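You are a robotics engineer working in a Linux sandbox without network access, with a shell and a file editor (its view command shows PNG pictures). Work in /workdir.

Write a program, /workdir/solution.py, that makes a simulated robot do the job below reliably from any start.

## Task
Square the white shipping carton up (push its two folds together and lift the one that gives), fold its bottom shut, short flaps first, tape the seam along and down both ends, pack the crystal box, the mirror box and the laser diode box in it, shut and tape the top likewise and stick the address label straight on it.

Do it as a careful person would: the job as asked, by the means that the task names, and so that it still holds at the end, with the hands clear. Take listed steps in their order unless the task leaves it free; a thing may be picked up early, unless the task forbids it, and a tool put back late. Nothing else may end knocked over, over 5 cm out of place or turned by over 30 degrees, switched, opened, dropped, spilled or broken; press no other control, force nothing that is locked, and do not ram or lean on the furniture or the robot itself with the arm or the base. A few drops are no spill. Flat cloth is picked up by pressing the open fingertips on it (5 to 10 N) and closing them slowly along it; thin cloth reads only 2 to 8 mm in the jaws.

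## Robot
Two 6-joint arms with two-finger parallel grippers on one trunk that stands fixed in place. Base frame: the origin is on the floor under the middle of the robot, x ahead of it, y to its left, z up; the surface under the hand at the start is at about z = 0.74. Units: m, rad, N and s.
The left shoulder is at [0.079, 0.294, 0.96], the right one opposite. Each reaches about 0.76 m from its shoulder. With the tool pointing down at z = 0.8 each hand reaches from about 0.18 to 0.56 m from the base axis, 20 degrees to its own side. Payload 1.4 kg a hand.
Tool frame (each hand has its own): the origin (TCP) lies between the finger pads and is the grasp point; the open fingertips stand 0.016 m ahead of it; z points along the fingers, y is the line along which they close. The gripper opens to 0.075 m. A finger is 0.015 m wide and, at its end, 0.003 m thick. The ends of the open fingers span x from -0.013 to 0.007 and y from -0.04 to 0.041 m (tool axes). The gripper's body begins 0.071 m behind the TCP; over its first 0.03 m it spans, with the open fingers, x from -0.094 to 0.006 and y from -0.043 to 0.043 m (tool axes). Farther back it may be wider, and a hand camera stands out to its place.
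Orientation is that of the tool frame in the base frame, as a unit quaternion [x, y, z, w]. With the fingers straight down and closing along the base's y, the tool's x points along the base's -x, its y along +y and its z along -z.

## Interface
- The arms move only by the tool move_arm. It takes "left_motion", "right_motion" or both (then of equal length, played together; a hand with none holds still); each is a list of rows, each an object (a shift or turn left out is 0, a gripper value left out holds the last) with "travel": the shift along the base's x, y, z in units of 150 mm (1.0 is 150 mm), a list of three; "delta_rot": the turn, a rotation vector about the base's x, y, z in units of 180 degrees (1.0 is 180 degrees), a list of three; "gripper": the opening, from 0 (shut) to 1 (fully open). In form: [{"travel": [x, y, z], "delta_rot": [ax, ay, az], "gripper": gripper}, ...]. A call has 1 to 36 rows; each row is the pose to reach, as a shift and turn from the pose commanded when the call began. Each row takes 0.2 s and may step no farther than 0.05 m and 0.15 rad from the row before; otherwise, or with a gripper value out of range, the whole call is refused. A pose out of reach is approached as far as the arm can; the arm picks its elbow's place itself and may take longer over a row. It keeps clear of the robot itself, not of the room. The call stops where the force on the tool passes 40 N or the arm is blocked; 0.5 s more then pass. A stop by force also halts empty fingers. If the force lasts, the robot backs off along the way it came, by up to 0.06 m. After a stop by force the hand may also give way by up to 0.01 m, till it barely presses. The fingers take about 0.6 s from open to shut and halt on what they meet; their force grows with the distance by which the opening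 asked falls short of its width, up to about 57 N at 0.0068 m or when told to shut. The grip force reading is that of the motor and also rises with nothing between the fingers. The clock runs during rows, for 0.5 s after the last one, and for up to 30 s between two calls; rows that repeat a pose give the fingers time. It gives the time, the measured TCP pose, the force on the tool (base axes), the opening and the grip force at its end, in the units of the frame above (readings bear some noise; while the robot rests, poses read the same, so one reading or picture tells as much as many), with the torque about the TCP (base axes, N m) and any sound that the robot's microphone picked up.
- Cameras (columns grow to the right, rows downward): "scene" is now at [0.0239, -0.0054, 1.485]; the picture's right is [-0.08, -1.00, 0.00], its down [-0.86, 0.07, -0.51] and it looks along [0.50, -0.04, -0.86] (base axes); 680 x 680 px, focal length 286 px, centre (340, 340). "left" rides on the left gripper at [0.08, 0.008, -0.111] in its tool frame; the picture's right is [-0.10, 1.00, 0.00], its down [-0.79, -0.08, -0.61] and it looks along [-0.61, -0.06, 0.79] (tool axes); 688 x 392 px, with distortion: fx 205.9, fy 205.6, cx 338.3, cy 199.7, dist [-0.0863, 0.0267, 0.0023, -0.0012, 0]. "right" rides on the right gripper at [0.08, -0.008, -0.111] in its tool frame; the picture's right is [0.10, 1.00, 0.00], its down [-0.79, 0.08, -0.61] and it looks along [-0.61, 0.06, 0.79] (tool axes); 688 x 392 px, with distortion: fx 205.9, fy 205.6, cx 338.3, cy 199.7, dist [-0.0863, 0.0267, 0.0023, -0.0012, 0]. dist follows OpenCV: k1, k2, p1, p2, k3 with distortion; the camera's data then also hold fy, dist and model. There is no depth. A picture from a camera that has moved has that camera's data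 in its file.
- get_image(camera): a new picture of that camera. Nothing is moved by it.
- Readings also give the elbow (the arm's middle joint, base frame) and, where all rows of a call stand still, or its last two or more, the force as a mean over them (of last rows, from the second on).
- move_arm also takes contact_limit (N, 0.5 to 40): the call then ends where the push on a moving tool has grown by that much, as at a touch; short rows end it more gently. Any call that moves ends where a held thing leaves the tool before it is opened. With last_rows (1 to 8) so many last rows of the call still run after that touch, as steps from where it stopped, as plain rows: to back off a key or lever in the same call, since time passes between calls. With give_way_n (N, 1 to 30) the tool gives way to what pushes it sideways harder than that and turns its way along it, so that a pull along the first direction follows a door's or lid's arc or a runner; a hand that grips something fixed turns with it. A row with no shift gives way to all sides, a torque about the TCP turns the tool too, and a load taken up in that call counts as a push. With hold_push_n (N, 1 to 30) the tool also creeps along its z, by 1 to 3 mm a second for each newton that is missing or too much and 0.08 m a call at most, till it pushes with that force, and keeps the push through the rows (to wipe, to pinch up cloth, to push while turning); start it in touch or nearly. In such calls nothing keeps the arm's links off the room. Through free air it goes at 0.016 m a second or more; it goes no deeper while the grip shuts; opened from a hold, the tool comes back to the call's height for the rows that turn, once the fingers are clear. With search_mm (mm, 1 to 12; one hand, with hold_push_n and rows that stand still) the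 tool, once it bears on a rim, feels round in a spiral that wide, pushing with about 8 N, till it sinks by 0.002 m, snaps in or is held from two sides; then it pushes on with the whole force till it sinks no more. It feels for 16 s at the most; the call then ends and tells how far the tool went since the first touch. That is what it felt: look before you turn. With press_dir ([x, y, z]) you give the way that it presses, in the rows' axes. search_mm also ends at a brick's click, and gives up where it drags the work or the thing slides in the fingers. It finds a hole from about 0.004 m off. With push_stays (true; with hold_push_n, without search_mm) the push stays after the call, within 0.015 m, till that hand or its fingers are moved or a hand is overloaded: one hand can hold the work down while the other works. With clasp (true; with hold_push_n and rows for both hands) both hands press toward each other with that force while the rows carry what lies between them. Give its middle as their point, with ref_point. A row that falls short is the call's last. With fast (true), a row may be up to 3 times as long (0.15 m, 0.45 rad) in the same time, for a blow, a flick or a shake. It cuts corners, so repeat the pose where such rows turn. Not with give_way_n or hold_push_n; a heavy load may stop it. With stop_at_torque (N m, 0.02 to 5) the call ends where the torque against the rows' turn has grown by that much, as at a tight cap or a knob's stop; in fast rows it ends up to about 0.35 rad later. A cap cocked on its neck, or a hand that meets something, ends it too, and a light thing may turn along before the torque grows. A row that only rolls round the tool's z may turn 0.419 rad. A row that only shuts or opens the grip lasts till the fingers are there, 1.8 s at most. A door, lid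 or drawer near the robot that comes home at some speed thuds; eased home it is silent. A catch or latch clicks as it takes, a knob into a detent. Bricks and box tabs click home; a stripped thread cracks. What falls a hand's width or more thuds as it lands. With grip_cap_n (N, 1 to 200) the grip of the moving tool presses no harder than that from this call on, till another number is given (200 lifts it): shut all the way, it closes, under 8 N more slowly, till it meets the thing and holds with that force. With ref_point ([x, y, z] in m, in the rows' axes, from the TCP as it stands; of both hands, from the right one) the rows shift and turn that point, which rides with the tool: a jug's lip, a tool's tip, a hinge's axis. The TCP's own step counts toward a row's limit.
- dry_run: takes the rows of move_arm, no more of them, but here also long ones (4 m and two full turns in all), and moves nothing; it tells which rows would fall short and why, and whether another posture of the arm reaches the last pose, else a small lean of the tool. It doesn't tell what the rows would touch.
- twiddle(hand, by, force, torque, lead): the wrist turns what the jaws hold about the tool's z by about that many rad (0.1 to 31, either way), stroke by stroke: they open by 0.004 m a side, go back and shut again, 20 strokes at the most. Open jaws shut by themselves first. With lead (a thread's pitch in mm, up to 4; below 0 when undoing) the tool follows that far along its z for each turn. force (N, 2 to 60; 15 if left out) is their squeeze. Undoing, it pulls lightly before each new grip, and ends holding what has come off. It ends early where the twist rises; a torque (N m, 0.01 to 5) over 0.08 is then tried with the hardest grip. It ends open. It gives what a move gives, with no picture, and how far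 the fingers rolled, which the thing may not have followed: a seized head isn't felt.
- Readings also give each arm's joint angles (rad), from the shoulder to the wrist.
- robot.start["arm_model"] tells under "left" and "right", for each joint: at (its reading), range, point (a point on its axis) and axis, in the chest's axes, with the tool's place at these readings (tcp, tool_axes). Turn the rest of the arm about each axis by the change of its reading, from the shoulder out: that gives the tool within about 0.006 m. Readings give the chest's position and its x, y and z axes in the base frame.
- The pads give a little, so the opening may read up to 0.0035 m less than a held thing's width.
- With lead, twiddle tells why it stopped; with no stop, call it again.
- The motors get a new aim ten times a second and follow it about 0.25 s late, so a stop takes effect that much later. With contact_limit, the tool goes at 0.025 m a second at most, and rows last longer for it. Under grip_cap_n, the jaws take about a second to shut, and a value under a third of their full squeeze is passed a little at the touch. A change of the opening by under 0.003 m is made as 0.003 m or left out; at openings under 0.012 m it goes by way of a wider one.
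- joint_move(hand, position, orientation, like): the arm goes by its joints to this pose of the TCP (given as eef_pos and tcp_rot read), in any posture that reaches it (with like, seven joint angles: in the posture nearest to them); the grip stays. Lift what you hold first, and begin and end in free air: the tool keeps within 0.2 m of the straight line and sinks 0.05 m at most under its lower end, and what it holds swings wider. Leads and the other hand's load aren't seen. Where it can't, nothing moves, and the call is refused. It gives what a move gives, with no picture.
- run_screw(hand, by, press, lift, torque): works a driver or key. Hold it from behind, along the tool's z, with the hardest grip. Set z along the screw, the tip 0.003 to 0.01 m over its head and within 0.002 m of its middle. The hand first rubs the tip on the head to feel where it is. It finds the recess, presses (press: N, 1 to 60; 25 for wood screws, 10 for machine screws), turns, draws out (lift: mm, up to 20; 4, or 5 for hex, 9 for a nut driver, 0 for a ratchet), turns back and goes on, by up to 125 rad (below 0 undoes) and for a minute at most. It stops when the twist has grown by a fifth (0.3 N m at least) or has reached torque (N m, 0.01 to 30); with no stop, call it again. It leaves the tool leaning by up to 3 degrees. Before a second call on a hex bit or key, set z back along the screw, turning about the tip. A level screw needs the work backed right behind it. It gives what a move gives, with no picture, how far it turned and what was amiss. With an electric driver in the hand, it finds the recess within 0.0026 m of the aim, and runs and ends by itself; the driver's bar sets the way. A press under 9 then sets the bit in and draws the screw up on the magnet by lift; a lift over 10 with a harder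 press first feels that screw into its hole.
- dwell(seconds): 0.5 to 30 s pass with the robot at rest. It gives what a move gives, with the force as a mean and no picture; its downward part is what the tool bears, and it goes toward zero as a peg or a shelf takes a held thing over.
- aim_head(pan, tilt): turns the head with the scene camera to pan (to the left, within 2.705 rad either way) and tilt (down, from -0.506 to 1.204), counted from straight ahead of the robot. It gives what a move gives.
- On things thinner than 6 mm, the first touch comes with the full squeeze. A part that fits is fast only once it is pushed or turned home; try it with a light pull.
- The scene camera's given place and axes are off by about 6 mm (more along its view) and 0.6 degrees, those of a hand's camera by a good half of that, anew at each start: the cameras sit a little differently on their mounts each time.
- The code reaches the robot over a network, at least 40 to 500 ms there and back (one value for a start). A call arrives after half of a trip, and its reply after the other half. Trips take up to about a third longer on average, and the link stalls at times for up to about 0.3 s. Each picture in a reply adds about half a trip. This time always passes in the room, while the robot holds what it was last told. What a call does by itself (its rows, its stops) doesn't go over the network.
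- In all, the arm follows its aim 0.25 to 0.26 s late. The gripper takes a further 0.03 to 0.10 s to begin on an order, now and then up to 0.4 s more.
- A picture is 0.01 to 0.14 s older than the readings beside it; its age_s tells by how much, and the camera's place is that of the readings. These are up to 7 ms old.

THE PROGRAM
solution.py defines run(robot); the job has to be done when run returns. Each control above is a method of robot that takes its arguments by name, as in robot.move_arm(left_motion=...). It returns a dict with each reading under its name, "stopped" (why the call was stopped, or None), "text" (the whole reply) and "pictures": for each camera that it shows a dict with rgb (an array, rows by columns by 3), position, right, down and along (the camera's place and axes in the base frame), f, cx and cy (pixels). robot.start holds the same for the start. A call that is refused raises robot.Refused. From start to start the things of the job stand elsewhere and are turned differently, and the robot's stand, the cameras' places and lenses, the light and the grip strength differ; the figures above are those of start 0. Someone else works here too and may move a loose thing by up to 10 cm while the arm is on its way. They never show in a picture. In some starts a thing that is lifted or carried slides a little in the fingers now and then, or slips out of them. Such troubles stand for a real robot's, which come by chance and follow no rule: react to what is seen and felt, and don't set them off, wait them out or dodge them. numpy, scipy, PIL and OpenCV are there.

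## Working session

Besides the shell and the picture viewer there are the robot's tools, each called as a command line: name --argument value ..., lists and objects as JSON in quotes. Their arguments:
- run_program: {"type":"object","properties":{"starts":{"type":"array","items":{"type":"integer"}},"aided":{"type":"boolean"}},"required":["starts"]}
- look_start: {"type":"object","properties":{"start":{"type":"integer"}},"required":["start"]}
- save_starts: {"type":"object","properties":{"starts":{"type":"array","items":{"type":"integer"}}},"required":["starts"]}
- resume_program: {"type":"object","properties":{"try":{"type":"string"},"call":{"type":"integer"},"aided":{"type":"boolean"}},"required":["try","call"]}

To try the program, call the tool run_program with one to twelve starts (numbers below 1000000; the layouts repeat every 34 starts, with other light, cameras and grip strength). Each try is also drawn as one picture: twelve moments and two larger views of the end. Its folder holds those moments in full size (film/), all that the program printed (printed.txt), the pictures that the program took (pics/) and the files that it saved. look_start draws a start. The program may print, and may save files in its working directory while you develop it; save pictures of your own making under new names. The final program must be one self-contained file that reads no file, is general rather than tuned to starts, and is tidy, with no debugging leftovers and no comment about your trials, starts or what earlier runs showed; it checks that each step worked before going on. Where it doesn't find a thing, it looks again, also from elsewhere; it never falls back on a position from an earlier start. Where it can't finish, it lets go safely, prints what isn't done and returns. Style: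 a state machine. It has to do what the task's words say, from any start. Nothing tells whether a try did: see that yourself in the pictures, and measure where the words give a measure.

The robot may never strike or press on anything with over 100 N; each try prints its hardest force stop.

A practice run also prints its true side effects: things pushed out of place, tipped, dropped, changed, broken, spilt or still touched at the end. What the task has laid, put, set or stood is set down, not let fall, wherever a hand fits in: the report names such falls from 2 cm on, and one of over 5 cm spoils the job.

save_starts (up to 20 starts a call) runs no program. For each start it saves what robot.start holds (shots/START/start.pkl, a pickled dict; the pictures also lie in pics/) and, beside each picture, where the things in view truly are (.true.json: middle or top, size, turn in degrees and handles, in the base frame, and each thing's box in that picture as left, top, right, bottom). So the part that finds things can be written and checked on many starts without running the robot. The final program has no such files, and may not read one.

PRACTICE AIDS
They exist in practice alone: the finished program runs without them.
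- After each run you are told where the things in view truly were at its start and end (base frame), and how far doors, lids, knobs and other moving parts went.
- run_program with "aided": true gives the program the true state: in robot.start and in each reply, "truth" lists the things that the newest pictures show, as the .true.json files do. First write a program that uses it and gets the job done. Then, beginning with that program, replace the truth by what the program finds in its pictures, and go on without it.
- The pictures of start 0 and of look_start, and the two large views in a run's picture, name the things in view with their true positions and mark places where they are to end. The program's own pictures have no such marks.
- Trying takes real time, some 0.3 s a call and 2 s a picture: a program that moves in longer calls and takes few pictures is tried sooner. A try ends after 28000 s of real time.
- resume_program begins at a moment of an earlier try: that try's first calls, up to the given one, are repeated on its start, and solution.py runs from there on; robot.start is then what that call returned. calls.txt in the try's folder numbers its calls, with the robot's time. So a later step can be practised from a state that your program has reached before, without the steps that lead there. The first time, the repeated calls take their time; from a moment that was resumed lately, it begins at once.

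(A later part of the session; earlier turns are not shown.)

```bash
cd /workdir; cat src/62_setup.py
```

```text
def clasp(middle, hand, roll, off, force):
    """The pads' ends on an end wall, steep enough to grip, as the carton is rolled about its middle."""
    R, s, (slant, spin, corner) = middle.R @ rot(Y, roll), SIDE[hand], {'left': (50, 0, -.008), 'right': (67, 180, .007)}[hand]
    way = at(middle.p + R @ [-.04, s * (LONG + off), .004], R @ rot(Y, -slant) @ ori(-90 * s, 72, spin), .05, [corner, 0, .016])
    return pushing(hand, way, -s * force * R[:, 1])


def stands_at(carton, stand, within):
    return carton.off(stand) < within and abs(carton.yaw - stand.yaw) < within * 300


def in_carton(carton, x, y, z, pitch, slant):
    """The left fingertips in the open carton, with the hand lengthwise in it."""
    return at(carton(x, y, z), carton.R @ rot(Y, -slant) @ ori(-90, pitch))


class Job(Handling):
    """The states of the job. Each looks, acts, checks its work and names the state that comes next."""

    def __init__(self, robot):
        super().__init__(robot)
        self.spot = Frame(.41, -.105, 0)
        self.carton = self.gun = self.gun_home = self.gun_place = self.held = self.label = None
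        self.boxes, self.end, self.strips, self.opening = {}, 'bottom', 0, 90.

    # ------------------------------------------------------------ getting ready

    def survey(self):
        self.robot.aim_head(pan=-.2, tilt=1.1)
        self.home()
        self.eyes.true_scene()
        flat = self.search('flat carton', find_flat, 'right')
        self.gun = self.gun_home = self.search('tape gun', find_gun, 'right')
        self.label = self.search('address label', find_label, 'left')
        self.boxes = {name: self.find_box(name) for name in BOXES}
        things = [(FLAT[0], flat), (GUN[1], self.gun), (FEEDER[0], self.label)]
        things += [(box_parts(name)[0], box) for name, box in self.boxes.items()]
        for hand in HANDS:
            self.eyes.true_hand(hand, LOOKOUTS[hand], [Part(f(part.corners), part.inside, part.outside) for part, f in things])
            self.home(hand)
        if self.search('flat carton', find_flat, 'right').off(flat) > .004:
            raise Failed('the carton was moved while the hands were trued on it')
        return self.make_room

    def find_box(self, name):
        return self.search(name, lambda view: find_box(view, name, self.gun), 'left')

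    def take_box(self, name, pitch, along=0., solids=()):
        """Grips a box across its width, that far behind its middle, with the left hand tipped along it by about pitch."""
        length, width, height = BOXES[name][1]
        box = self.boxes[name] = self.find_box(name)
        ways = [(box.R @ rot(Z, angle), *lean) for lean in sorted(np.ndindex(5, 5), key=lambda k: np.hypot(k[0] - 2, 1.5 * (k[1] - 2)))
                for angle in range(0, 360, 90 if length == width else 180)]
        grasps = [at(box(0, 0, height - BOX_DEPTH) - along * R[:, 0], R @ rot(X, 9 * (side - 2)) @ ori(0, pitch + 9 * (ahead - 2)))
                  for R, side, ahead in ways]
        solids = [*solids, (self.label, FEEDER_SHAPE)] + [(f, box_parts(n)[0].corners) for n, f in self.boxes.items() if n != name]
        grasp = self.arms.easiest('left', [[g, raised(g, .06)] for g in grasps], solids)[0]
        return self.take('left', name, box_parts(name), box, grasp, width, BOX_SQUEEZE)

    def in_the_way(self, points):
        """Which of the points lie where the carton or the left hand will be."""
        x, y, _ = self.spot.local(points).T
        return y < np.where(x < -.01, .235, .18)

    def make_room(self):
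        """Sets aside, one by one, the boxes that stand where the carton will be worked on."""
        corners = {name: box(box_parts(name)[0].corners) for name, box in self.boxes.items()}
        name = next((n for n in corners if self.in_the_way(corners[n]).any()), None)
        if name is None:
            return self.turn_gun
        free = free_table(self.eyes.look(), [corners[name]])
        places = self.spot(np.array([[x, y, 0] for x in np.arange(-.17, .14, .01) for y in np.arange(.245, .52, .01)]))
        places = places[~self.in_the_way(places - self.spot.R @ [.055, .055, 0])]
        reach = np.linalg.norm((places - shoulder('left'))[:, :2], axis=1)
        score = np.minimum(free(places), .075) - .05 * abs(reach - .33) - np.maximum(abs(reach - .33) - .1, 0)
        place, width = places[score.argmax()], BOXES[name][1][1]
        if free(place)[0] < .04:
            raise Failed(f'there is no free place for the {name}')
        box, grasp = self.take_box(name, 8)
        target = Frame(*place[:2], box.yaw + heading(place - shoulder('left')) - heading(grasp[1][:, 1]) + 90)
        down, lift = moved(grasp, box, target), .055 if clearance(
            [(box.p + t * (place - box.p) + .07 * Z, grasp[1]) for t in np.linspace(0, 1, 6)], [(self.label, FEEDER_SHAPE)]) > .03 else .095
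        self.arms.move(.025, left=[raised(grasp, lift)])
        self.arms.move(.025, by_joints=True, left=[raised(down, lift)])
        self.arms.move(.012, hold=1, left=[raised(down, -.002)])
        self.let_go('left', width)
        self.home('left')
        self.boxes[name] = self.find_box(name)
        return self.make_room

    def take_gun(self, target, backward=False):
        """Grips the gun's handle, to lay it at the target later, with the hand camera toward its tail or, for taping, its head."""
        gun = self.gun = self.search('tape gun', find_gun, 'right')
        grasps = [(gun(HANDLE_GRASP), ori(gun.yaw + 180 * backward, pitch)) for pitch in ((-20,) if backward else (15, 8, 0, -8, 24))]
        grasp = self.arms.easiest('right', [[g, raised(g, .08), moved(g, gun, target)] for g in grasps])[0]
        self.gun, grasp = self.take('right', 'tape gun', GUN, gun, grasp, HANDLE_WIDTH, 200)
        R = grasp[1].T @ self.gun.R
        self.held = -R @ HANDLE_GRASP, R
        return grasp

    def lay_gun(self, target):
        """Carries the gun to another place on the table."""
        arms, grasp = self.arms, self.take_gun(target)
        down = moved(grasp, self.gun, target)
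        arms.move(.015, right=[self.bearing_gun(raised(grasp, .045))])
        arms.move(.02, .09, by_joints=True, right=[self.bearing_gun(raised(down, .045))])
        self.check_hold('right', 'tape gun', HANDLE_WIDTH)
        arms.move(.008, hold=1, right=[down])
        self.let_go('right', HANDLE_WIDTH)
        self.home('right')
        self.gun = self.search('tape gun', find_gun, 'right')

    def turn_gun(self):
        """Lays the gun clear of the carton, turned so that the hand can take it the way it is held for taping."""
        free = free_table(self.eyes.look(), [self.gun(GUN_SHAPE), self.search('flat carton', find_flat, 'right')(FLAT[0].corners)])
        places = [Frame(*self.spot(x, y)[:2], self.spot.yaw + angle) for angle in (-110, -120, -100, -130)
                  for y in (-.36, -.35, -.37, -.34, -.33, -.32) for x in (-.01, .01, -.03, .03, .05, -.05)]
        place = self.gun_place = max(places, key=lambda f: min(free(f(.13, .029))[0] / .065, free(f.p)[0] / .03, 1.))
        self.lay_gun(place)
        if self.gun.off(place) > .04 or abs(wrap(self.gun.yaw - place.yaw)) > 15:
            raise Failed('the tape gun does not lie where it was put')
        return self.slide_flat

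    def slide_flat(self):
        """Slides the flat carton under two fingertips to the spot, square to it."""
        arms, flat = self.arms, self.search('flat carton', find_flat, 'right')
        target = Frame(*self.spot(.005, .008 - FLAT_SHIFT)[:2], self.spot.yaw)
        angle = wrap(target.yaw - flat.yaw)
        if flat.off(target) < .018 and abs(angle) < 6:
            return self.square_up
        angle = 0 if abs(angle) > 35 and flat.off(target) > .04 else np.clip(angle, -55, 55)
        paths, across = {}, rot(Z, self.spot.yaw + 22 - angle / 2) @ Y
        across *= min(.15, (FLAT_HALF / (abs(across @ flat.R)[:2] + 1e-6)).min() - .025)
        for hand, s in SIDE.items():
            tips = [flat.p + t * (target.p - flat.p) + rot(Z, t * angle) @ across * s + (.009 - .003 * s) * Z for t in np.linspace(0, 1, 6)]
            paths[hand] = arms.easiest(hand, [[raised(at(tips[0], R), .08, 0.)] + [at(tip, R) for tip in tips]
                                              for R in (ori(-yaw * s, pitch) for yaw in (35, 55, 75) for pitch in (10, 17, 25, 35, 45))])
        arms.move(by_joints=True, **{h: path[:1] for h, path in paths.items()})
        arms.move(.025, **{h: [raised(path[1], .015)] for h, path in paths.items()})
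        arms.move(.008, **{h: [pushing(h, path[1], -4 * Z)] for h, path in paths.items()})
        arms.track(9., 2, .01, **{h: [(p + arms.pose(h)[0] - path[1][0], R) for p, R, _ in path[1:]] for h, path in paths.items()})
        arms.shift(.02, left=[.02 * Z, .08 * Z], right=[.02 * Z, .08 * Z])
        self.home()
        return self.slide_flat

    # ------------------------------------------------------------ setting the carton up

    def find_tube(self):
        return self.search('opened carton', lambda view: find_tube(view, self.spot, self.end == 'top'), 'right')

    def find_carton(self, flaps):
        """The standing carton's frame at the height of its upper hinges."""
        loose = flaps.endswith('up') and self.end == 'bottom'
        self.carton, self.opening = self.search('carton', lambda view: find_carton(view, self.carton, RIM[self.end], flaps, loose), 'right')
        return self.carton.raised(RIM[self.end])

    def stand(self, stage):
        return Frame(*self.spot(*STANDS[stage])[:2], self.spot.yaw)

    def carton_at(self, stage, flaps, within=.025):
        """Finds the standing carton, and brings it onto its stand with square corners if it is not so."""
        stand = self.stand(stage)
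        for attempt in range(4):
            rim = self.find_carton(flaps)
            if stands_at(rim, stand, within * (1 + attempt / 2)) and 84 - attempt < self.opening < 96 + attempt:
                return rim
            (self.shove_carton if flaps == 'shut' else self.draw_carton)(rim, stand.raised(RIM[self.end]))
            self.home()
            self.carton = stand
        raise Failed('the carton does not come to its stand')

    def draw_carton(self, rim, target):
        """Pinches both long flaps and draws the carton along by them; a loose one is drawn past square, since it springs back."""
        apart, opening = np.clip(.03 + .0015 * (rim.yaw - target.yaw), .03, .085), 93 if self.end == 'bottom' else 90

        def pinches(frame, opening, x, z, pitch, grip):
            return {h: [(frame(x - s * WIDE * sin(opening), s * (WIDE * cos(opening) + apart), z), frame.R @ ori(0, pitch, 90 * s) @ rot(Y, -25), grip)]
                    for h, s in SIDE.items()}

        arms = self.arms
        arms.move(by_joints=True, **pinches(rim, self.opening, -.008, .12, 18, .06))
        arms.move(.015, **pinches(rim, self.opening, -.005, .06, 11, .06))
        arms.move(hold=1, **pinches(rim, self.opening, -.005, .06, 11, .02))
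        arms.move(hold=4, squeeze=20, **pinches(rim, self.opening, -.005, .06, 11, 0.))
        arms.move(.006, .04, hold=2, **pinches(target, opening, -.002, .06, 11, 0.))
        arms.move(hold=3, squeeze=200, **pinches(target, opening, -.002, .06, 11, .05))
        arms.move(.02, **pinches(target, opening, -.008, .12, 18, .05))

    def shove_carton(self, rim, target):
        """Slides the shut carton along between both hands."""
        def clasps(frame, *steps):
            return {h: [clasp(frame.raised(z), h, *step) for z, *step in steps] for h in HANDS}

        self.arms.move(by_joints=True, **clasps(rim, (.03, 20, .03, 0)))
        self.arms.move(.015, **clasps(rim, (-.03, 0, .018, 0), (-.03, 0, .005, 0)))
        for frame in (rim, target):
            self.arms.move(.006, .04, hold=1, **clasps(frame, (-.03, 0, 0, 7)))
        self.arms.move(.012, **clasps(target, (-.03, 0, .018, 0), (.03, 20, .03, 0)))

    def square_up(self):
        """Pushes the folds together and lifts the right one, which gives; then swings one finger over the tube's top."""
        arms = self.arms
        flat = self.search('flat carton', find_flat, 'right')
        tube = Frame(*flat(0, FLAT_SHIFT + .012)[:2], flat.yaw)

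        def stop(z, force=0.):
            way = at(tube(-.033, LONG - .004, z), tube.R @ rot(X, -38) @ ori(0, 32), 0.)
            return pushing('left', way, tube.R @ [0, -force, -1])

        def lift(opening, inward, above, x=-.035, tilt=0, swing=-90):
            R = tube.R @ rot(Z, swing) @ rot(X, tilt) @ ori(0, np.interp(opening, (20, 60), (12, 0)))
            return at(on_fold(tube, opening, x, inward, above), R, OPEN, [.007, -OPEN / 2, .016])

        arms.move(by_joints=True, left=[stop(.1)], right=[lift(0, -.032, .12)])
        arms.move(.018, left=[stop(.015)], right=[lift(0, -.03, .015)])
        arms.move(.006, hold=1, left=[stop(-.004)], right=[lift(0, -.03, -.003)])
        floor = arms.pose('left')[0][2] - stop(0)[0][2]
        arms.move(.005, left=[stop(floor)], right=[lift(0, .018, -.002)])
        for force, opening in ((6, 12), (17.5, 12), (7, 18)):
            arms.move(.01, hold=1, left=[stop(floor, force)], right=[pushing('right', lift(opening, 0, -.003), force * tube.R[:, 1])])
        arms.move(.008, left=[stop(floor, 2)], right=[lift(35, .018, -.009)])
        if (arms.goal['right'][0] - arms.pose('right')[0]) @ tube.R[:, 1] > .03:
            arms.move(.01, left=[stop(floor)], right=[lift(0, .01, 0), lift(0, -.02, 0)])
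            raise Failed('the fold did not give')
        arms.move(.01, left=[stop(floor, 1)], right=[lift(a, .015, -.002 - a * .0002) for a in (50, 70, 85)])
        arms.move(.015, .1, right=[lift(85, .015, -.016, -.015, 27)] + [lift(87, .015, -.016, -.015, 27, a) for a in (-60, -30, 0)])
        self.press_top(tube, 88, .07)
        arms.shift(.02, left=[[0, .015, .035], [-.02, .1, .15]])
        self.overfold(tube, .07)
        return self.check_square

    def press_top(self, tube, opening, inward):
        self.arms.move(.005, hold=1, right=[pushing('right', on_top(tube, opening, inward), tube.R @ [0, 2, -8], LEFT_TIP)])

    def overfold(self, tube, inward):
        """Drags the tube's top past square, since it springs back."""
        arms = self.arms
        arms.move(.008, hold=5, right=[pushing('right', on_top(tube, a, inward), tube.R @ [0, 3, -8], LEFT_TIP) for a in (100, 110, 120, 130, 136)])
        arms.rest(8)
        arms.move(.01, right=[raised(on_top(tube, a, inward), z) for a, z in ((130, .004), (120, .008), (110, .012), (102, .03))])
        arms.shift(right=[tube.R @ [-.03, -.1, .04]])
        self.home()

    def check_square(self):
        if is_flat(self.eyes.look(), self.spot):
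            return self.slide_flat
        tube, opening = self.find_tube()
        if opening > 88:
            return self.stand_up
        self.arms.move(by_joints=True, right=[raised(on_top(tube, opening, .05), .06, OPEN)])
        self.arms.move(.015, right=[raised(on_top(tube, opening, .05), .005)])
        self.press_top(tube, opening, .05)
        self.overfold(tube, .05)
        return self.check_square

    def stand_up(self):
        """Pinches the upper long flap on the near side and draws the lying carton up onto its far end."""
        arms, (tube, opening) = self.arms, self.find_tube()
        rim, place = RIM[self.end], self.stand('bottom' if self.end == 'bottom' else 'packing')
        hinge, pivot = tube(-WALL, -.15 * cos(opening), 2 * WIDE - .002), Frame(*tube(tube.local(place.p) * X)[:2], tube.yaw)
        lifts = [(pivot, -.06, max(.055, .2 - rim), 40), (pivot, -.02, .115, 15), (pivot, .045, .088, 14), (place, .066, .06, 12), (place, .066, .12, 22)]

        def path(lean):
            hold = lambda yaw, pitch: ori(yaw, pitch, -90) @ rot(Y, lean)
            return [(hinge + tube.R @ shift, hold(tube.yaw, 60), .06) for shift in ([-.11, -.06, .11], [-.105, 0, .03], [-.06, 0, .005], [-.045, 0, .026])] + [
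                (frame(x, 0, rim + z), hold(frame.yaw, pitch)) for frame, x, z, pitch in lifts]

        ways = arms.easiest('right', [path(lean) for lean in (-20, -30, -10)])
        arms.move(by_joints=True, right=ways[:1])
        arms.move(.02, right=ways[1:3])
        arms.move(.008, hold=3, squeeze=200, right=[(*ways[3][:2], 0.)])
        arms.move(.015, .06, right=ways[4:6])
        arms.move(.01, .06, right=ways[6:7])
        arms.move(.006, .06, right=ways[7:8])
        arms.fingers('right', .04)
        arms.move(.02, right=ways[8:])
        self.home('right')
        self.carton = place
        return self.check_standing

    def check_standing(self):
        view = self.eyes.look()
        if self.end == 'bottom' and is_flat(view, self.spot):
            return self.slide_flat
        if find_tube(view, self.spot, self.end == 'top'):
            return self.check_square if self.end == 'bottom' else self.stand_up
        return self.fold_short_flaps if self.end == 'bottom' else self.pack

    def bend(self, **paths):
        self.arms.move(.008, hold=2, **paths)
        if self.arms.miss(*paths) > .03:
            raise Failed('a flap does not go down')

    def fold_short_flaps(self):
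        """Bends each short flap past level, since it springs back, while the other hand props the carton."""
        arms, rim = self.arms, self.carton_at(self.end, 'up')
        strokes = ((6, 1.8), (14, 3.8), (28, 4.4), (45, 4.4), (62, 4.4), (80, 4.4), (97, 4.4))
        for hand, other in OTHER.items():
            arms.move(by_joints=True, **{hand: [backed(poke(rim, hand, 0, .012), .04, .044)], other: [prop(rim, other, .05)]})
            arms.move(.015, **{hand: [poke(rim, hand, 0, .004)], other: [prop(rim, other, .002)]})
            for angle, force in strokes:
                arms.move(.006, .06, hold=2 * (angle == 97), **{hand: [poke(rim, hand, angle, 0, force)],
                                             other: [prop(rim, other, 0, force * max(cos(angle + 6), 0))]})
            if arms.miss(hand) > .015 or arms.push(hand, TIP)[2] > -1.8:
                raise Failed('a short flap does not go down')
            arms.move(.015, **{hand: [raised(poke(rim, hand, 85), .01), raised(poke(rim, hand, 55), .045), poke(rim, hand, 20, .06)],
                               other: [prop(rim, other, .002), prop(rim, other, .01), prop(rim, other, .05)]})
        self.home()
        return self.fold_long_flaps

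    def fold_long_flaps(self):
        """The right hand holds the short flaps down while the far long one is bent in, and that one while the near one is."""
        arms, rim = self.arms, self.carton_at(self.end, 'long ones up', .03)

        def keel(y, z):
            return at(rim(-.03, y, z), rim.R @ ori(96, 47, 180), 0., [-.0535, 0, -.0275])

        def pinch(side, angle, grip=0., y=.088, off=0.):
            return over(rim, 'left', on_flap(side * X, angle, .056, off) + y * Y, 65 if side > 0 else 86, grip, side * angle)

        def take(side):
            arms.move(left=[pinch(side, 0, .05, .15)])
            arms.track(left=[pinch(side, 0, .05, .12), pinch(side, 0, .05)], again=1)
            arms.fingers('left', 0., 20)
            arms.track(left=[pinch(side, a) for a in (12, 24, 36, 48)])

        def tip(hand, angle, off=0.):
            return on_long_flap(rim, hand, angle, .035 * SIDE[hand], off)

        via = [(rim(-.02, -.14, .12), rim.R @ ori(70, 40), 0.), (rim(-.03, -.09, .125), rim.R @ ori(80, 47, 90))]
        arms.move(by_joints=True, left=[over(rim, 'left', (0, .11, .09), 35)], right=via[:1])
        arms.move(right=[via[1], keel(-.05, .1)])
        arms.track(left=[over(rim, 'left', (0, .07, z), 35) for z in (.04, .01, -.01)],
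                   right=[keel(-.03, z) for z in (.08, .06, .04, .02)])
        arms.track(right=[keel(-.02, .005), keel(0, .003), keel(0, -.003)])
        arms.move(left=[over(rim, 'left', (0, .1, .05), 35), over(rim, 'left', (0, .15, .06), 50)])
        take(1)
        arms.move(.008, left=[pushing('left', pinch(1, 54), -2.5 * Z)])
        arms.shift(.02, right=[rim.R @ [-.005, -.025, .045], rim.R @ [.005, -.06, .105]])
        arms.move(right=via[::-1] + [tip('right', 55, .04)])
        self.bend(left=[pushing('left', pinch(1, a), -3 * Z) for a in (66, 76)])
        arms.move(.01, right=[tip('right', 76, .008), pushing('right', tip('right', 76), -4.5 * Z)])
        arms.move(hold=3, left=[pinch(1, 74, .028, off=.007)])
        arms.move(.012, left=[pinch(1, 74, .028, .14, .008)])
        self.bend(right=[pushing('right', tip('right', a), -force * Z) for a, force in ((84, 6), (90, 9))])
        arms.move(left=[pinch(1, 35, .05, .16)])
        take(-1)
        arms.track(left=[pinch(-1, a) for a in (60, 72, 72, 56, 40)])
        arms.fingers('left', .04)
        arms.move(.015, left=[pinch(-1, 38, .04, .14)])
        arms.move(left=[over(rim, 'left', (-.05, .14, .08), 55), tip('left', 30, .015)])
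        self.bend(left=[pushing('left', tip('left', a), rim.R @ flap_force(-X, a) * min(a / 40 - .8, 1)) for a in (45, 60, 75, 93)])
        arms.move(.02, **{h: [tip(h, 72), tip(h, 42, .015), over(rim, h, (-.02 * s, .13 * s, .085), 45, lean=15)] for h, s in SIDE.items()})
        self.home()
        return self.tape
```

```bash
cd /workdir; cat src/64_tape.py; cat dev/harness.py dev/sum.sh dev/build.py
```

```text
    # ------------------------------------------------------------ taping

    def hold_down(self, rim, z=.004, grip=.04, lean=0., force=(0, 0, -9)):
        """The left fingertips on both sides of the seam."""
        return pushing('left', over(rim, 'left', (0, HOLD_Y, z), 48, grip, lean), rim.R @ force)

    def brace(self, rim, off=0., force=(0, 0, 0)):
        """The left hand astride the carton's left edge: one fingertip on the top, the other behind the end wall."""
        middle = np.array([0, LONG - .03 * cos(36) + off, .004 - .03 * sin(36) + off])
        return pushing('left', at(rim(middle), rim.R @ ori(-90, 36, -90), .06, [-.003, 0, .016]), rim.R @ force)

    def take_brace(self, rim):
        self.arms.move(by_joints=True, left=[self.brace(rim, .045)])
        self.arms.move(.012, left=[self.brace(rim, .005), self.brace(rim, 0, (0, -1, -8))])

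    def shut_flaps(self, rim):
        """Presses both long flaps down; then the left hand spreads its fingers over the seam and holds them alone."""
        arms = self.arms

        def tip(hand, angle, off=0.):
            return on_long_flap(rim, hand, angle, HOLD_Y - .065 * (hand == 'right'), off)

        arms.move(by_joints=True, **{h: [raised(tip(h, 25, .015), .04, 0.)] for h in HANDS})
        arms.move(.02, **{h: [tip(h, 25, .015)] for h in HANDS})
        self.bend(**{h: [pushing(h, tip(h, a), rim.R @ flap_force(-s * X, a) * share)
                         for a, share in ((35, .2), (50, .5), (65, .8), (80, 1), (90, 1.4))] for h, s in SIDE.items()})
        arms.move(.01, left=[pushing('left', over(rim, 'left', (-.018, HOLD_Y, .004), 48, 0., 15), -6 * Z)])
        arms.move(.008, hold=2, left=[self.hold_down(rim, .009, lean=15, force=(0, 0, -6)), self.hold_down(rim)])
        arms.shift(.02, right=[rim.R @ [0, -.01, .03], rim.R @ [0, -.14, .08]])
        self.home('right')

    def roller(self, rim, point, lean, force=(0, 0, 0)):
        """The waypoint that has the gun's roller at a point of the carton, its handle leaning back along the seam."""
        p, R = self.held
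        R_tool = rim.R @ rot(X, lean) @ np.column_stack([-Z, -Y, -X]) @ R.T
        way = at(rim(point), R_tool, None, p + R @ ROLLER)
        return pushing('right', self.bearing_gun(way), rim.R @ force, p + R @ ROLLER)

    def bearing_gun(self, way):
        return pushing('right', way, GUN_WEIGHT * Z, self.held[0] + self.held[1] @ GUN_MIDDLE)

    def sight_gun(self):
        tool = self.arms.pose('right')
        self.held = refit_held(self.eyes.look(), GUN, tool, self.held) or refit_held(self.eyes.look('right'), GUN, tool, self.held)
        log('    held', self.held and (np.round(self.held[0] * 1e3), np.round(np.degrees(rotvec(self.held[1] @ np.diag([1, -1, -1]) @ rot(Y, 20))), 1)))
        if self.held is None:
            raise Failed('the tape gun is not in the hand')

    def roll(self, rim, inward, points, lean):
        """Feels for a face with the roller, presses it on, and rolls it through the points, steering out what it misses them by.

        Gives the waypoint at which the roller is off the face again, and how much deeper than thought the face was met.
        """
        arms, shift, depth = self.arms, np.zeros(3), -.012
        steps = [(points[0], force) for force in (0, 0, 1.5, 2, 3.5, ROLLING_FORCE)] + [(point, ROLLING_FORCE) for point in points[1:]]
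        for point, force in steps:
            point = np.array(point) + depth * inward
            against = {'left': [self.brace(rim, 0, (0, -1 - force, -8))]} if inward[1] else {}
            arms.move(.008, .05, right=[self.roller(rim, point + shift, lean, force * inward)], **against)
            miss = rim.local(arms.point('right', self.held[0] + self.held[1] @ ROLLER)) - point
            if force:
                depth += miss @ inward
                miss -= miss @ inward * inward
            shift = np.clip(shift - (.6 if force else 1) * miss, -.03, .03)
            log('    roll', np.round(point * 1e3), force, np.round(miss * 1e3), np.round(depth * 1e3), np.round(shift * 1e3), arms.heard)
            if np.linalg.norm(miss) > .035 or depth > .03:
                raise Failed('the roller has left its track')
        return self.roller(rim, point + shift - .02 * inward, lean), depth

    def tape(self):
        """Lays a strip from past the seam's middle to its right end and down that wall, and draws it off."""
        arms, rim = self.arms, self.find_carton('shut' if self.strips else 'loose')
        if self.strips:
            self.take_brace(rim)
        else:
            self.shut_flaps(rim)
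        grasp = self.take_gun(self.gun_place, backward=True)
        place = moved(grasp, self.gun, self.gun_place)
        via = [self.bearing_gun(way) for way in (raised(place, .03), raised(place, .15), (self.spot(.05, -.345, .3), ori(self.spot.yaw + 40, 34)))]
        rim = self.find_carton('shut')
        arms.move(.015, right=[self.bearing_gun(raised(grasp, .03))])
        self.way_back['right'] = via[::-1] + [place]
        arms.move(.03, .11, hold=1, right=via[1:] + [self.roller(rim, (0, -.16, .05), 18), self.roller(rim, (0, -.04, .05), 10)])
        self.sight_gun()
        wall, top = -LONG - ROLLER_RADIUS, .004 + ROLLER_RADIUS
        off, depth = self.roll(rim, -Z, [(0, y, top) for y in (.016, 0, -.017, -.034, -.051, -.068, -.085, -.099)], 8)
        if not self.strips:
            arms.shift(.02, left=[.02 * Z, rim.R @ [0, .04, .06]])
            self.take_brace(rim)
        arms.move(.012, .05, right=[off, self.roller(rim, (0, wall - .012, top + .01), 14), self.roller(rim, (0, wall - .014, -.005 - depth), 18)])
        off, _ = self.roll(rim, Y, [(0, wall, z - depth) for z in (-.007, -.02, -.033, -.046, -.056)], 18)
        arms.move(.012, .05, right=[off], left=[self.brace(rim, 0, (0, 0, -10))])
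        arms.move(.02, .08, right=[self.roller(rim, (0, -.2, .04), 18)])
        self.put_back('right')
        arms.move(.02, left=[self.brace(rim, .005), self.brace(rim, .045)])
        self.home()
        return self.check_tape

    def check_tape(self):
        """Looks for the strip on the seam's right half and on the end wall below it."""
        rim = self.find_carton('loose')
        seam = self.eyes.look().share('tape', rim(spread(.008, (-.1, -.005), .004)))
        self.arms.move(by_joints=True, hold=1, right=[(rim(-.01, -.2, .03), rim.R @ ori(75, 30), OPEN)])
        wall = self.eyes.look('right').share('tape', rim(spread(.008, (-LONG, -LONG), (-.035, -.008))))
        self.home('right')
        log('    taped', seam, wall)
        if min(seam, wall) < .75:
            return self.tape
        self.strips += 1
        return self.turn_carton if self.strips == 1 else self.tip_over if self.end == 'bottom' else self.return_gun

    def turn_carton(self):
        """Turns the carton end for end, in two strokes, with a hand at each of two opposite corners."""
        arms, rim = self.arms, self.find_carton('shut')
        done = rim.yaw - self.spot.yaw
        if done > 172:
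            self.carton = Frame(*rim.p[:2], rim.yaw - 180)
            return self.tape
        outward, end = (X, 110) if done < 70 else (-Y, 180)
        stages = [Frame(*(rim.p + t * (self.stand(self.end).p - rim.p))[:2], rim.yaw + t * (end - done), rim.p[2]) for t in np.linspace(0, 1, 12)]
        arms.move(by_joints=True, **{h: [raised(peg(rim, h, s * outward, .016), .08, 0.)] for h, s in SIDE.items()})
        arms.move(.02, **{h: [peg(rim, h, s * outward, .016)] for h, s in SIDE.items()})
        arms.move(.012, .08, hold=1, **{h: [peg(stage, h, s * outward, -.002) for stage in stages] for h, s in SIDE.items()})
        arms.move(.015, **{h: [peg(stages[-1], h, s * outward, .014), raised(peg(stages[-1], h, s * outward, .014), .08)] for h, s in SIDE.items()})
        self.home()
        self.carton = Frame(*stages[-1].pose)
        return self.turn_carton

    def tip_over(self):
        """Lifts the carton between both hands and lays it on its far wall, with the open end toward the robot."""
        arms, start = self.arms, self.carton_at('bottom', 'shut', .035)
        end = Frame(*self.spot(.005, STANDS['packing'][1] - .005)[:2], self.spot.yaw)

        def carried(*steps):
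            return {h: [clasp(Frame(*(start.pose + roll / 90 * (end.pose - start.pose)), TABLE + height), h, roll, off, force)
                        for roll, height, off, force in steps] for h in HANDS}

        arms.move(by_joints=True, **carried((20, .19, .03, 0)))
        arms.move(.015, **carried((0, .126, .018, 0), (0, .126, .005, 0)))
        arms.move(.006, hold=1, **carried((0, .126, 0, 7)))
        arms.move(.012, .06, **carried((0, .138, 0, 7), (15, .154, 0, 7), (30, .16, 0, 7), (45, .156, 0, 7), (60, .143, 0, 7)))
        if arms.miss(*HANDS) > .018:
            raise Failed('the carton has slipped from between the hands')
        arms.move(.012, .06, **carried((75, .12, 0, 7), (90, .088, 0, 7)))
        arms.move(.005, hold=1, **carried((90, .077, 0, 7)))
        arms.move(.012, **carried((90, .079, .01, 0), (80, .11, .025, 0), (55, .2, .035, 0)))
        self.home()
        return self.check_tipped

    def check_tipped(self):
        if find_tube(self.eyes.look(), self.spot, True) is None:
            return self.tip_over
        self.end, self.strips = 'top', 0
        return self.stand_up

    # ------------------------------------------------------------ packing

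    def pack(self):
        """Sets the next box down on the carton's floor."""
        name = next(n for n in PACKING if n in self.boxes)
        arms, (along, halfway, (x, y, pitch, slant)), (_, width, height) = self.arms, PACKING[name], BOXES[name][1]
        self.carton_at('packing', 'up', .012)
        _, grasp = self.take_box(name, pitch, along, [(self.carton, standing_parts(RIM['top'], 'up')[0].corners)])
        arms.move(.025, left=[raised(grasp, .06)])
        self.find_carton('up')
        over_it, way_in = in_carton(self.carton, 0, .02, .25, 27, 15), in_carton(self.carton, *halfway[:2], .1, *halfway[2:])
        down = in_carton(self.carton, x, y, FLOOR + height - BOX_DEPTH + width / 2 * sin(slant), pitch, slant)
        beside = in_carton(self.carton, -.04, .22, .245, 27, 15)
        self.way_back['left'].insert(0, beside)
        arms.move(.03, by_joints=True, left=[beside, over_it])
        self.check_hold('left', name, width)
        self.way_back['left'][:0] = [way_in, over_it]
        arms.move(.012, .06, left=[way_in])
        arms.track(3., 0, .008, .05, left=[way_in, raised(down, .04), raised(down, .012)])
        arms.move(.005, hold=1, left=[pushing('left', down, -1.5 * Z)])
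        if arms.pose('left')[0][2] - down[0][2] > .045:
            raise Failed(f'the {name} does not go down into the carton')
        self.way_back['left'], arms.carrying = None, False
        arms.move(.005, hold=3, squeeze=200, left=[(down[0] + (arms.pose('left')[0] - down[0]) * Z, down[1], width + .01)])
        arms.move(.012, .06, left=[raised(down, .045), way_in, over_it])
        return self.check_packing

    def check_packing(self):
        """Looks into the carton; the boxes that don't show there are still to be packed."""
        if self.arms.point('left', TIP)[1] > self.carton.p[1] + LONG:
            self.find_carton('up')
        self.arms.move(.03, by_joints=True, hold=1, left=[in_carton(self.carton, -.01, .06, .245, 30, 15), in_carton(self.carton, -.01, -.03, .225, 36, 15)])
        views = [self.eyes.look('left')]
        self.arms.move(.03, by_joints=True, left=[in_carton(self.carton, -.04, .2, .24, 27, 15)])
        self.home('left')
        views.append(self.eyes.look())
        self.boxes = {name: box for name, box in self.boxes.items() if not any(shows_inside(v, self.carton, name) for v in views)}
        return self.pack if self.boxes else self.fold_short_flaps

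    # ------------------------------------------------------------ finishing

    def return_gun(self):
        self.gun = self.search('tape gun', find_gun, 'right')
        if self.gun.off(self.gun_home) < .02 and abs(wrap(self.gun.yaw - self.gun_home.yaw)) < 7:
            return self.stick_label
        self.lay_gun(self.gun_home)
        return self.return_gun

    def take_label(self):
        """Pinches the label's free end and draws it off the feeder."""
        arms, label = self.arms, self.search('address label', find_label, 'left')
        stations = ((-.1, .09), (-.084, .012), (-.052, .003), (-.07, .015), (-.1, .033), (-.1, .15))
        path = arms.easiest('left', [[(label(x, 0, LABEL_HEIGHT + z), ori(label.yaw, pitch, -90)) for x, z in stations] for pitch in (68, 60, 52)])
        arms.move(by_joints=True, left=[(*path[0], .04)])
        arms.move(.02, left=path[1:2])
        arms.track(4., 1, .01, left=path[1:3])
        arms.fingers('left', 0., 20)
        for back in (.007, .013, .019):
            if arms.gap('left') > .0025:
                arms.fingers('left', .025)
                arms.move(.006, left=[(path[2][0] - back * label.R[:, 0], path[2][1], None, arms.lead['left'])])
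                arms.fingers('left', 0.)
        if arms.gap('left') > .0025:
            raise Failed('the fingers have more than the label between them')
        arms.move(.008, left=path[3:5])
        arms.move(.025, left=path[5:])
        if self.eyes.look('left').share('white', label(spread((-.015, .045), .028, LABEL_HEIGHT))) > .5:
            raise Failed('the label is still on the feeder')

    def stick_label(self):
        """Lays the label's hanging end on the top; the right hand holds it there while the left lets go, and pats it down."""
        arms = self.arms
        self.find_carton('shut')
        self.take_label()
        place = self.label_place(self.find_carton('shut'))

        def holding(y, z, grip=None):
            return at(place(0, y, z), place.R @ ori(-90, 62, -90), grip)

        def patting(y, z, grip=None, force=0.):
            return pushing('right', over(place, 'right', (0, y, z), 45, grip), -force * Z)

        arms.move(.025, .09, by_joints=True, left=[holding(.012, .11)], right=[patting(-.13, .06, .04)])
        arms.move(.008, hold=1, left=[holding(y, z) for y, z in ((.012, .06), (.02, .045), (.026, .03), (.03, .015))])
        arms.move(.02, right=[patting(-.045, .03)])
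        arms.move(.008, hold=1, right=[patting(-.045, .004), patting(-.04, 0, force=7)])
        arms.move(.005, hold=2, squeeze=200, left=[holding(.03, .017, .014)])
        arms.move(.006, left=[holding(.065, .02), holding(.09, .04)])
        self.home('left')
        arms.move(.012, right=[patting(-.04, .015)])
        for grip, places in ((.02, np.linspace(-.04, .048, 7)), (.052, np.linspace(.048, -.05, 8))):
            arms.move(.008, right=[way for y in places for way in (patting(y, .012, grip), patting(y, .002), patting(y, 0, force=7),
                                                                  patting(y, 0, force=7), patting(y, .002), patting(y, .012))])
        arms.move(right=[patting(-.13, .07)])
        self.home('right')
        return self.check_label

    @staticmethod
    def label_place(rim):
        return Frame(*rim(LABEL_SHIFT, 0)[:2], rim.yaw, rim.p[2] + .004)

    def check_label(self):
        """The label shows where it covers the tape, and its edge there tells whether it is straight."""
        place, view = self.label_place(self.find_carton('shut')), self.eyes.look()
        if view.share('tape', place(spread((-.028, -.012), .035, 0))) > .4:
            return self.stick_label
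        edge = [Part(block(*LABEL_HALF[::-1], (0,)), 'white', 'tape')]
        askew = fit([(view, edge, lambda v: Frame(*v, place.p[2]))], place.pose, [.015, .015, 8])[0][2] - place.yaw
        log('    askew', askew)
        if abs(askew) > 7:
            print(f'Not done: the label is askew by {abs(askew):.0f} degrees.')
        return None


# ======== development harness (not in the final program)
import pickle as _pk, base64 as _b64, traceback as _tb, sys as _sys
_LOG = open('log.txt', 'w'); _MEM = []; _T = {}; _J = [None]; _N = [0]
def log(*a): print(*a, file=_LOG, flush=True)
def _trs():
    T = {k.replace('white shipping ', ''): v for k, v in _T.items()}; o = ''
    if 'carton' in T: t = T['carton']; o += f"C{t['centre']} y{t['yaw']:.0f} t{t['tilt']}"
    A = {k.split()[1][:2] + k.split()[2][0]: t['now'] for k, t in T.items() if 'now' in t}
    if 'carton right wall' in T and 'carton' in T and abs(T['carton right wall']['centre'][2] - t['centre'][2]) > .001: o += f" rz{T['carton right wall']['centre'][2]}"
    if 'baw' in A: o += f" w{180 - A['baw']:.0f}"
    if 'address label' in T and 'label' in _who(): t = T['address label']; return f"L{t['centre']} y{t['yaw']} t{t.get('tilt')} " + o[:22]
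    for k in sorted(A, key=lambda k: k[::-1]):
        if k[2] != 'w' and abs(A[k]) > 2.5 and not (_J[0].end == 'top' and k[2] == 'b' and abs(A[k] - 90) < 2): o += f' {k}={A[k]:.0f}'
    return o
def _trc():
    t = _T.get('white shipping carton')
    if not t: return ''
    c = np.array(t['centre']); yaw = t['yaw'] + 90
    if t['tilt'] > 45: c = c + rot(Z, yaw) @ [.0765, 0, 0]
    return f"T({c[0]:.3f},{c[1]:.3f},{yaw:.1f})"
def _ff(f): return 'None' if f is None else f'({f.p[0]:.3f},{f.p[1]:.3f},{f.yaw:.1f})'
class _Rob:
    def __init__(s, r): s.r = r; s.start = r.start; s.Refused = r.Refused; s.t = r.start['time_s']
    def __getattr__(s, k):
        f = getattr(s.r, k)
        def g(**kw):
            o = f(**kw); _N[0] += 1; s.t = o.get('time_s', s.t)
            if k == 'dry_run': log('   dry', [str(v)[:90] for kk, v in o.items() if 'short' in kk])
            if o.get('truth'): _T.update({t['name']: t for t in o['truth']})
            if k == 'get_image' and KEEP: _PICS.append(dict(t=s.t, cam=kw['camera'], pic=o['pictures'][kw['camera']], truth=dict(_T), who=_who(), read={k: v for k, v in _J[0].arms.last.items() if k.startswith(('left_', 'right_'))}))
            return o
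        return g
_PICS = []
def _who():
    f = _sys._getframe(2); L = []
    while f:
        if isinstance(f.f_locals.get('self'), Handling) and f.f_code.co_name not in ('run', 'w'): L.append(f'{f.f_code.co_name}:{f.f_lineno}')
        f = f.f_back
    return '<'.join(L[:2])
_mv = Arms.move
def _move(s, *a, **k):
    try: _mv(s, *a, **k)
    finally:
        o = f'  {_N[0]} [{s.robot.t:.0f}] {_who()}'
        for h in HANDS:
            if h in k:
                p, R = s.pose(h); g = s.goal[h]
                o += f" {h[0]} e{np.round((p - g[0]) * 1e3).astype(int).tolist()} a{np.degrees(np.linalg.norm(rotvec(R @ g[1].T))):.0f} F{np.round(s.push(h)).astype(int).tolist()} g{s.gap(h) * 1e3:.0f} m{np.degrees(s.margin(h, [g])):.0f}"
                lag = (s.aim[h][0] - s.reading(h)[0]) * 1e3
                if np.linalg.norm(lag) > 46: o += f' LAG{np.linalg.norm(lag):.0f}'
        if s.carrying:
            for n, t in _T.items():
                for h in HANDS:
                    if _J[0].way_back[h] and ('gun' in n) == (h == 'right') and 'carton' not in n and 'label' not in n:
                        p, R = s.pose(h); c = R.T @ (np.array(t['centre']) - p)
                        if np.linalg.norm(c) < (.15 if h == 'right' else .04): o += f" H{np.round(c * 1e3).astype(int).tolist()} gf{s.last[h + '_grip_force']:.0f}"
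        log(o.replace(', ', ','), s.heard, s.last['stopped'] or '', '|', _trs())
        for kk, vv in s.last.items():
            if 'out of reach' in kk: log('   OOR', kk[:5], vv, [(np.round(s.reading(h)[0], 3).tolist(), np.round(s.last[h + '_joint angles'], 2).tolist()) for h in HANDS if h in kk])
Arms.move = _move
def _spy(name):
    f = globals()[name]
    def w(*a, **k):
        o = f(*a, **k); log('  ?', name, *[x for x in a if isinstance(x, (str, int, float))], _ff(o) if o is None or isinstance(o, Frame) else (_ff(o[0]), np.round(o[1], 1).tolist()), _trc()); return o
    globals()[name] = w
for _n in [n for n in list(globals()) if n.startswith('find_') or n == 'refine']: _spy(_n)
def _wrap_state(name):
    f = getattr(Job, name)
    def w(self):
        _MEM.append(dict(call=_N[0], state=name, job={k: (('F', *v.pose) if isinstance(v, Frame) else {n: ('F', *b.pose) for n, b in v.items()} if k == 'boxes' else v) for k, v in vars(self).items() if k not in ('robot', 'arms', 'eyes', 'survey')},
                         arms={k: v for k, v in vars(self.arms).items() if k not in ('robot', 'last')}, eyes={k: v for k, v in vars(self.eyes).items() if k not in ('robot', 'arms')}))
        _MEM[-1] = _pk.loads(_pk.dumps(_MEM[-1])); _pk.dump(_MEM, open('memo.pkl', 'wb'))
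        log(f'== {name} {self.end} call {_N[0]} t {self.robot.t:.0f} |', _trs())
        if STOP and name == STOP[0] and self.end == STOP[1] and self.strips >= STOP[2] and len(_MEM) > 1: return None
        try: return f(self)
        except Exception as e: log('!!', name, repr(e)); raise
    w.__name__ = name; setattr(Job, name, w)
for _n in STATES: _wrap_state(_n)
def run(robot):
    j = _J[0] = Job(_Rob(robot))
    if RESUME:
        m = _pk.loads(_b64.b64decode(RESUME)); _N[0] = m['call']; un = lambda v: Frame(*v[1:]) if isinstance(v, tuple) and isinstance(v[0], str) else {n: un(b) for n, b in v.items()} if isinstance(v, dict) else v
        vars(j).update({k: un(v) for k, v in m['job'].items()}); vars(j.arms).update(m['arms']); vars(j.eyes).update(m['eyes']); j.survey = getattr(j, m['state'])
    try: j.run()
    except Exception: log(_tb.format_exc()); print(_tb.format_exc()[-600:])
    log('END', _trs(), {h: np.round(np.r_[np.degrees(e[:6]), e[6:] * 1e3], 1).tolist() for h, e in j.arms.error.items()})
    if KEEP: _pk.dump(_PICS, open('pics.pkl', 'wb'))
#!/bin/bash
# sum.sh RUNPREFIX : one line of states per start
for d in /workdir/runs/$1*; do echo "## $(basename $d): $(grep '^==\|^!!' $d/log.txt | sed -E 's/^== ([a-z_]+) .*/\1/; s/^!! [a-z_]+ (Failed)?/!!/' | sed -E 's/check_/c_/; s/fold_short_flaps/short/; s/fold_long_flaps/long/; s/turn_carton/turn/' | cut -c1-70 | uniq -c | awk '{c=$1; $1=""; printf "%s%s", $0, (c>1?"x"c:"")}' | sed 's/survey make_room turn_gun slide_flatx2 square_up/START/; s/tape c_tape turnx3 tape c_tape/TAPED/g; s/tip_over c_tipped stand_up c_standing/TIPPED/; s/pack c_packing pack c_packing pack c_packing/PACKED/; s/return_gunx2 stick_label c_label/FINISHED/')"; grep -h "taped\|askew" $d/log.txt | awk '{printf "%s %.2f %.2f; ", $1,$2,$3}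 END{print ""}'; done
"""build.py [final] [stop=state,end,strips] [keep] [resume=RUN:state[:nth]]"""
import sys,glob,re,pickle,base64,py_compile
src=''.join(open(f).read() for f in sorted(glob.glob('/workdir/src/*.py'))); A=dict((a.split('=')+[''])[:2] for a in sys.argv[1:])
if 'final' not in A:
    states=sorted(set(re.findall(r'(?:return|else|state =) self\.(\w+)(?![\w(\[.])',src))&set(re.findall(r'def (\w+)\(self\):',src))|{'survey'}); res=None
    stop=(A['stop'].split(',')+['bottom',0][len(A['stop'].split(','))-1:]) if 'stop' in A else None
    if stop: stop[2]=int(stop[2])
    if 'resume' in A:
        r=A['resume'].split(':'); d=glob.glob(f'/workdir/runs/{r[0]}')[0]; M=[m for m in pickle.load(open(d+'/memo.pkl','rb')) if m['state']==r[1]]; m=M[int(r[2]) if len(r)>2 else 0]; m['state']=A.get('as',m['state'])
        res=base64.b64encode(pickle.dumps(m)).decode(); print('resume',r[0],'call',m['call'])
    src+=f'\nSTATES={states}\nSTOP={stop}\nKEEP={"keep" in A}\nRESUME={res!r}\n'+open('/workdir/dev/harness.py').read()
open('/workdir/solution.py','w').write(src); py_compile.compile('/workdir/solution.py',doraise=True)
```

```bash
cd /workdir; python3 dev/build.py
```

```text
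(no output)
```

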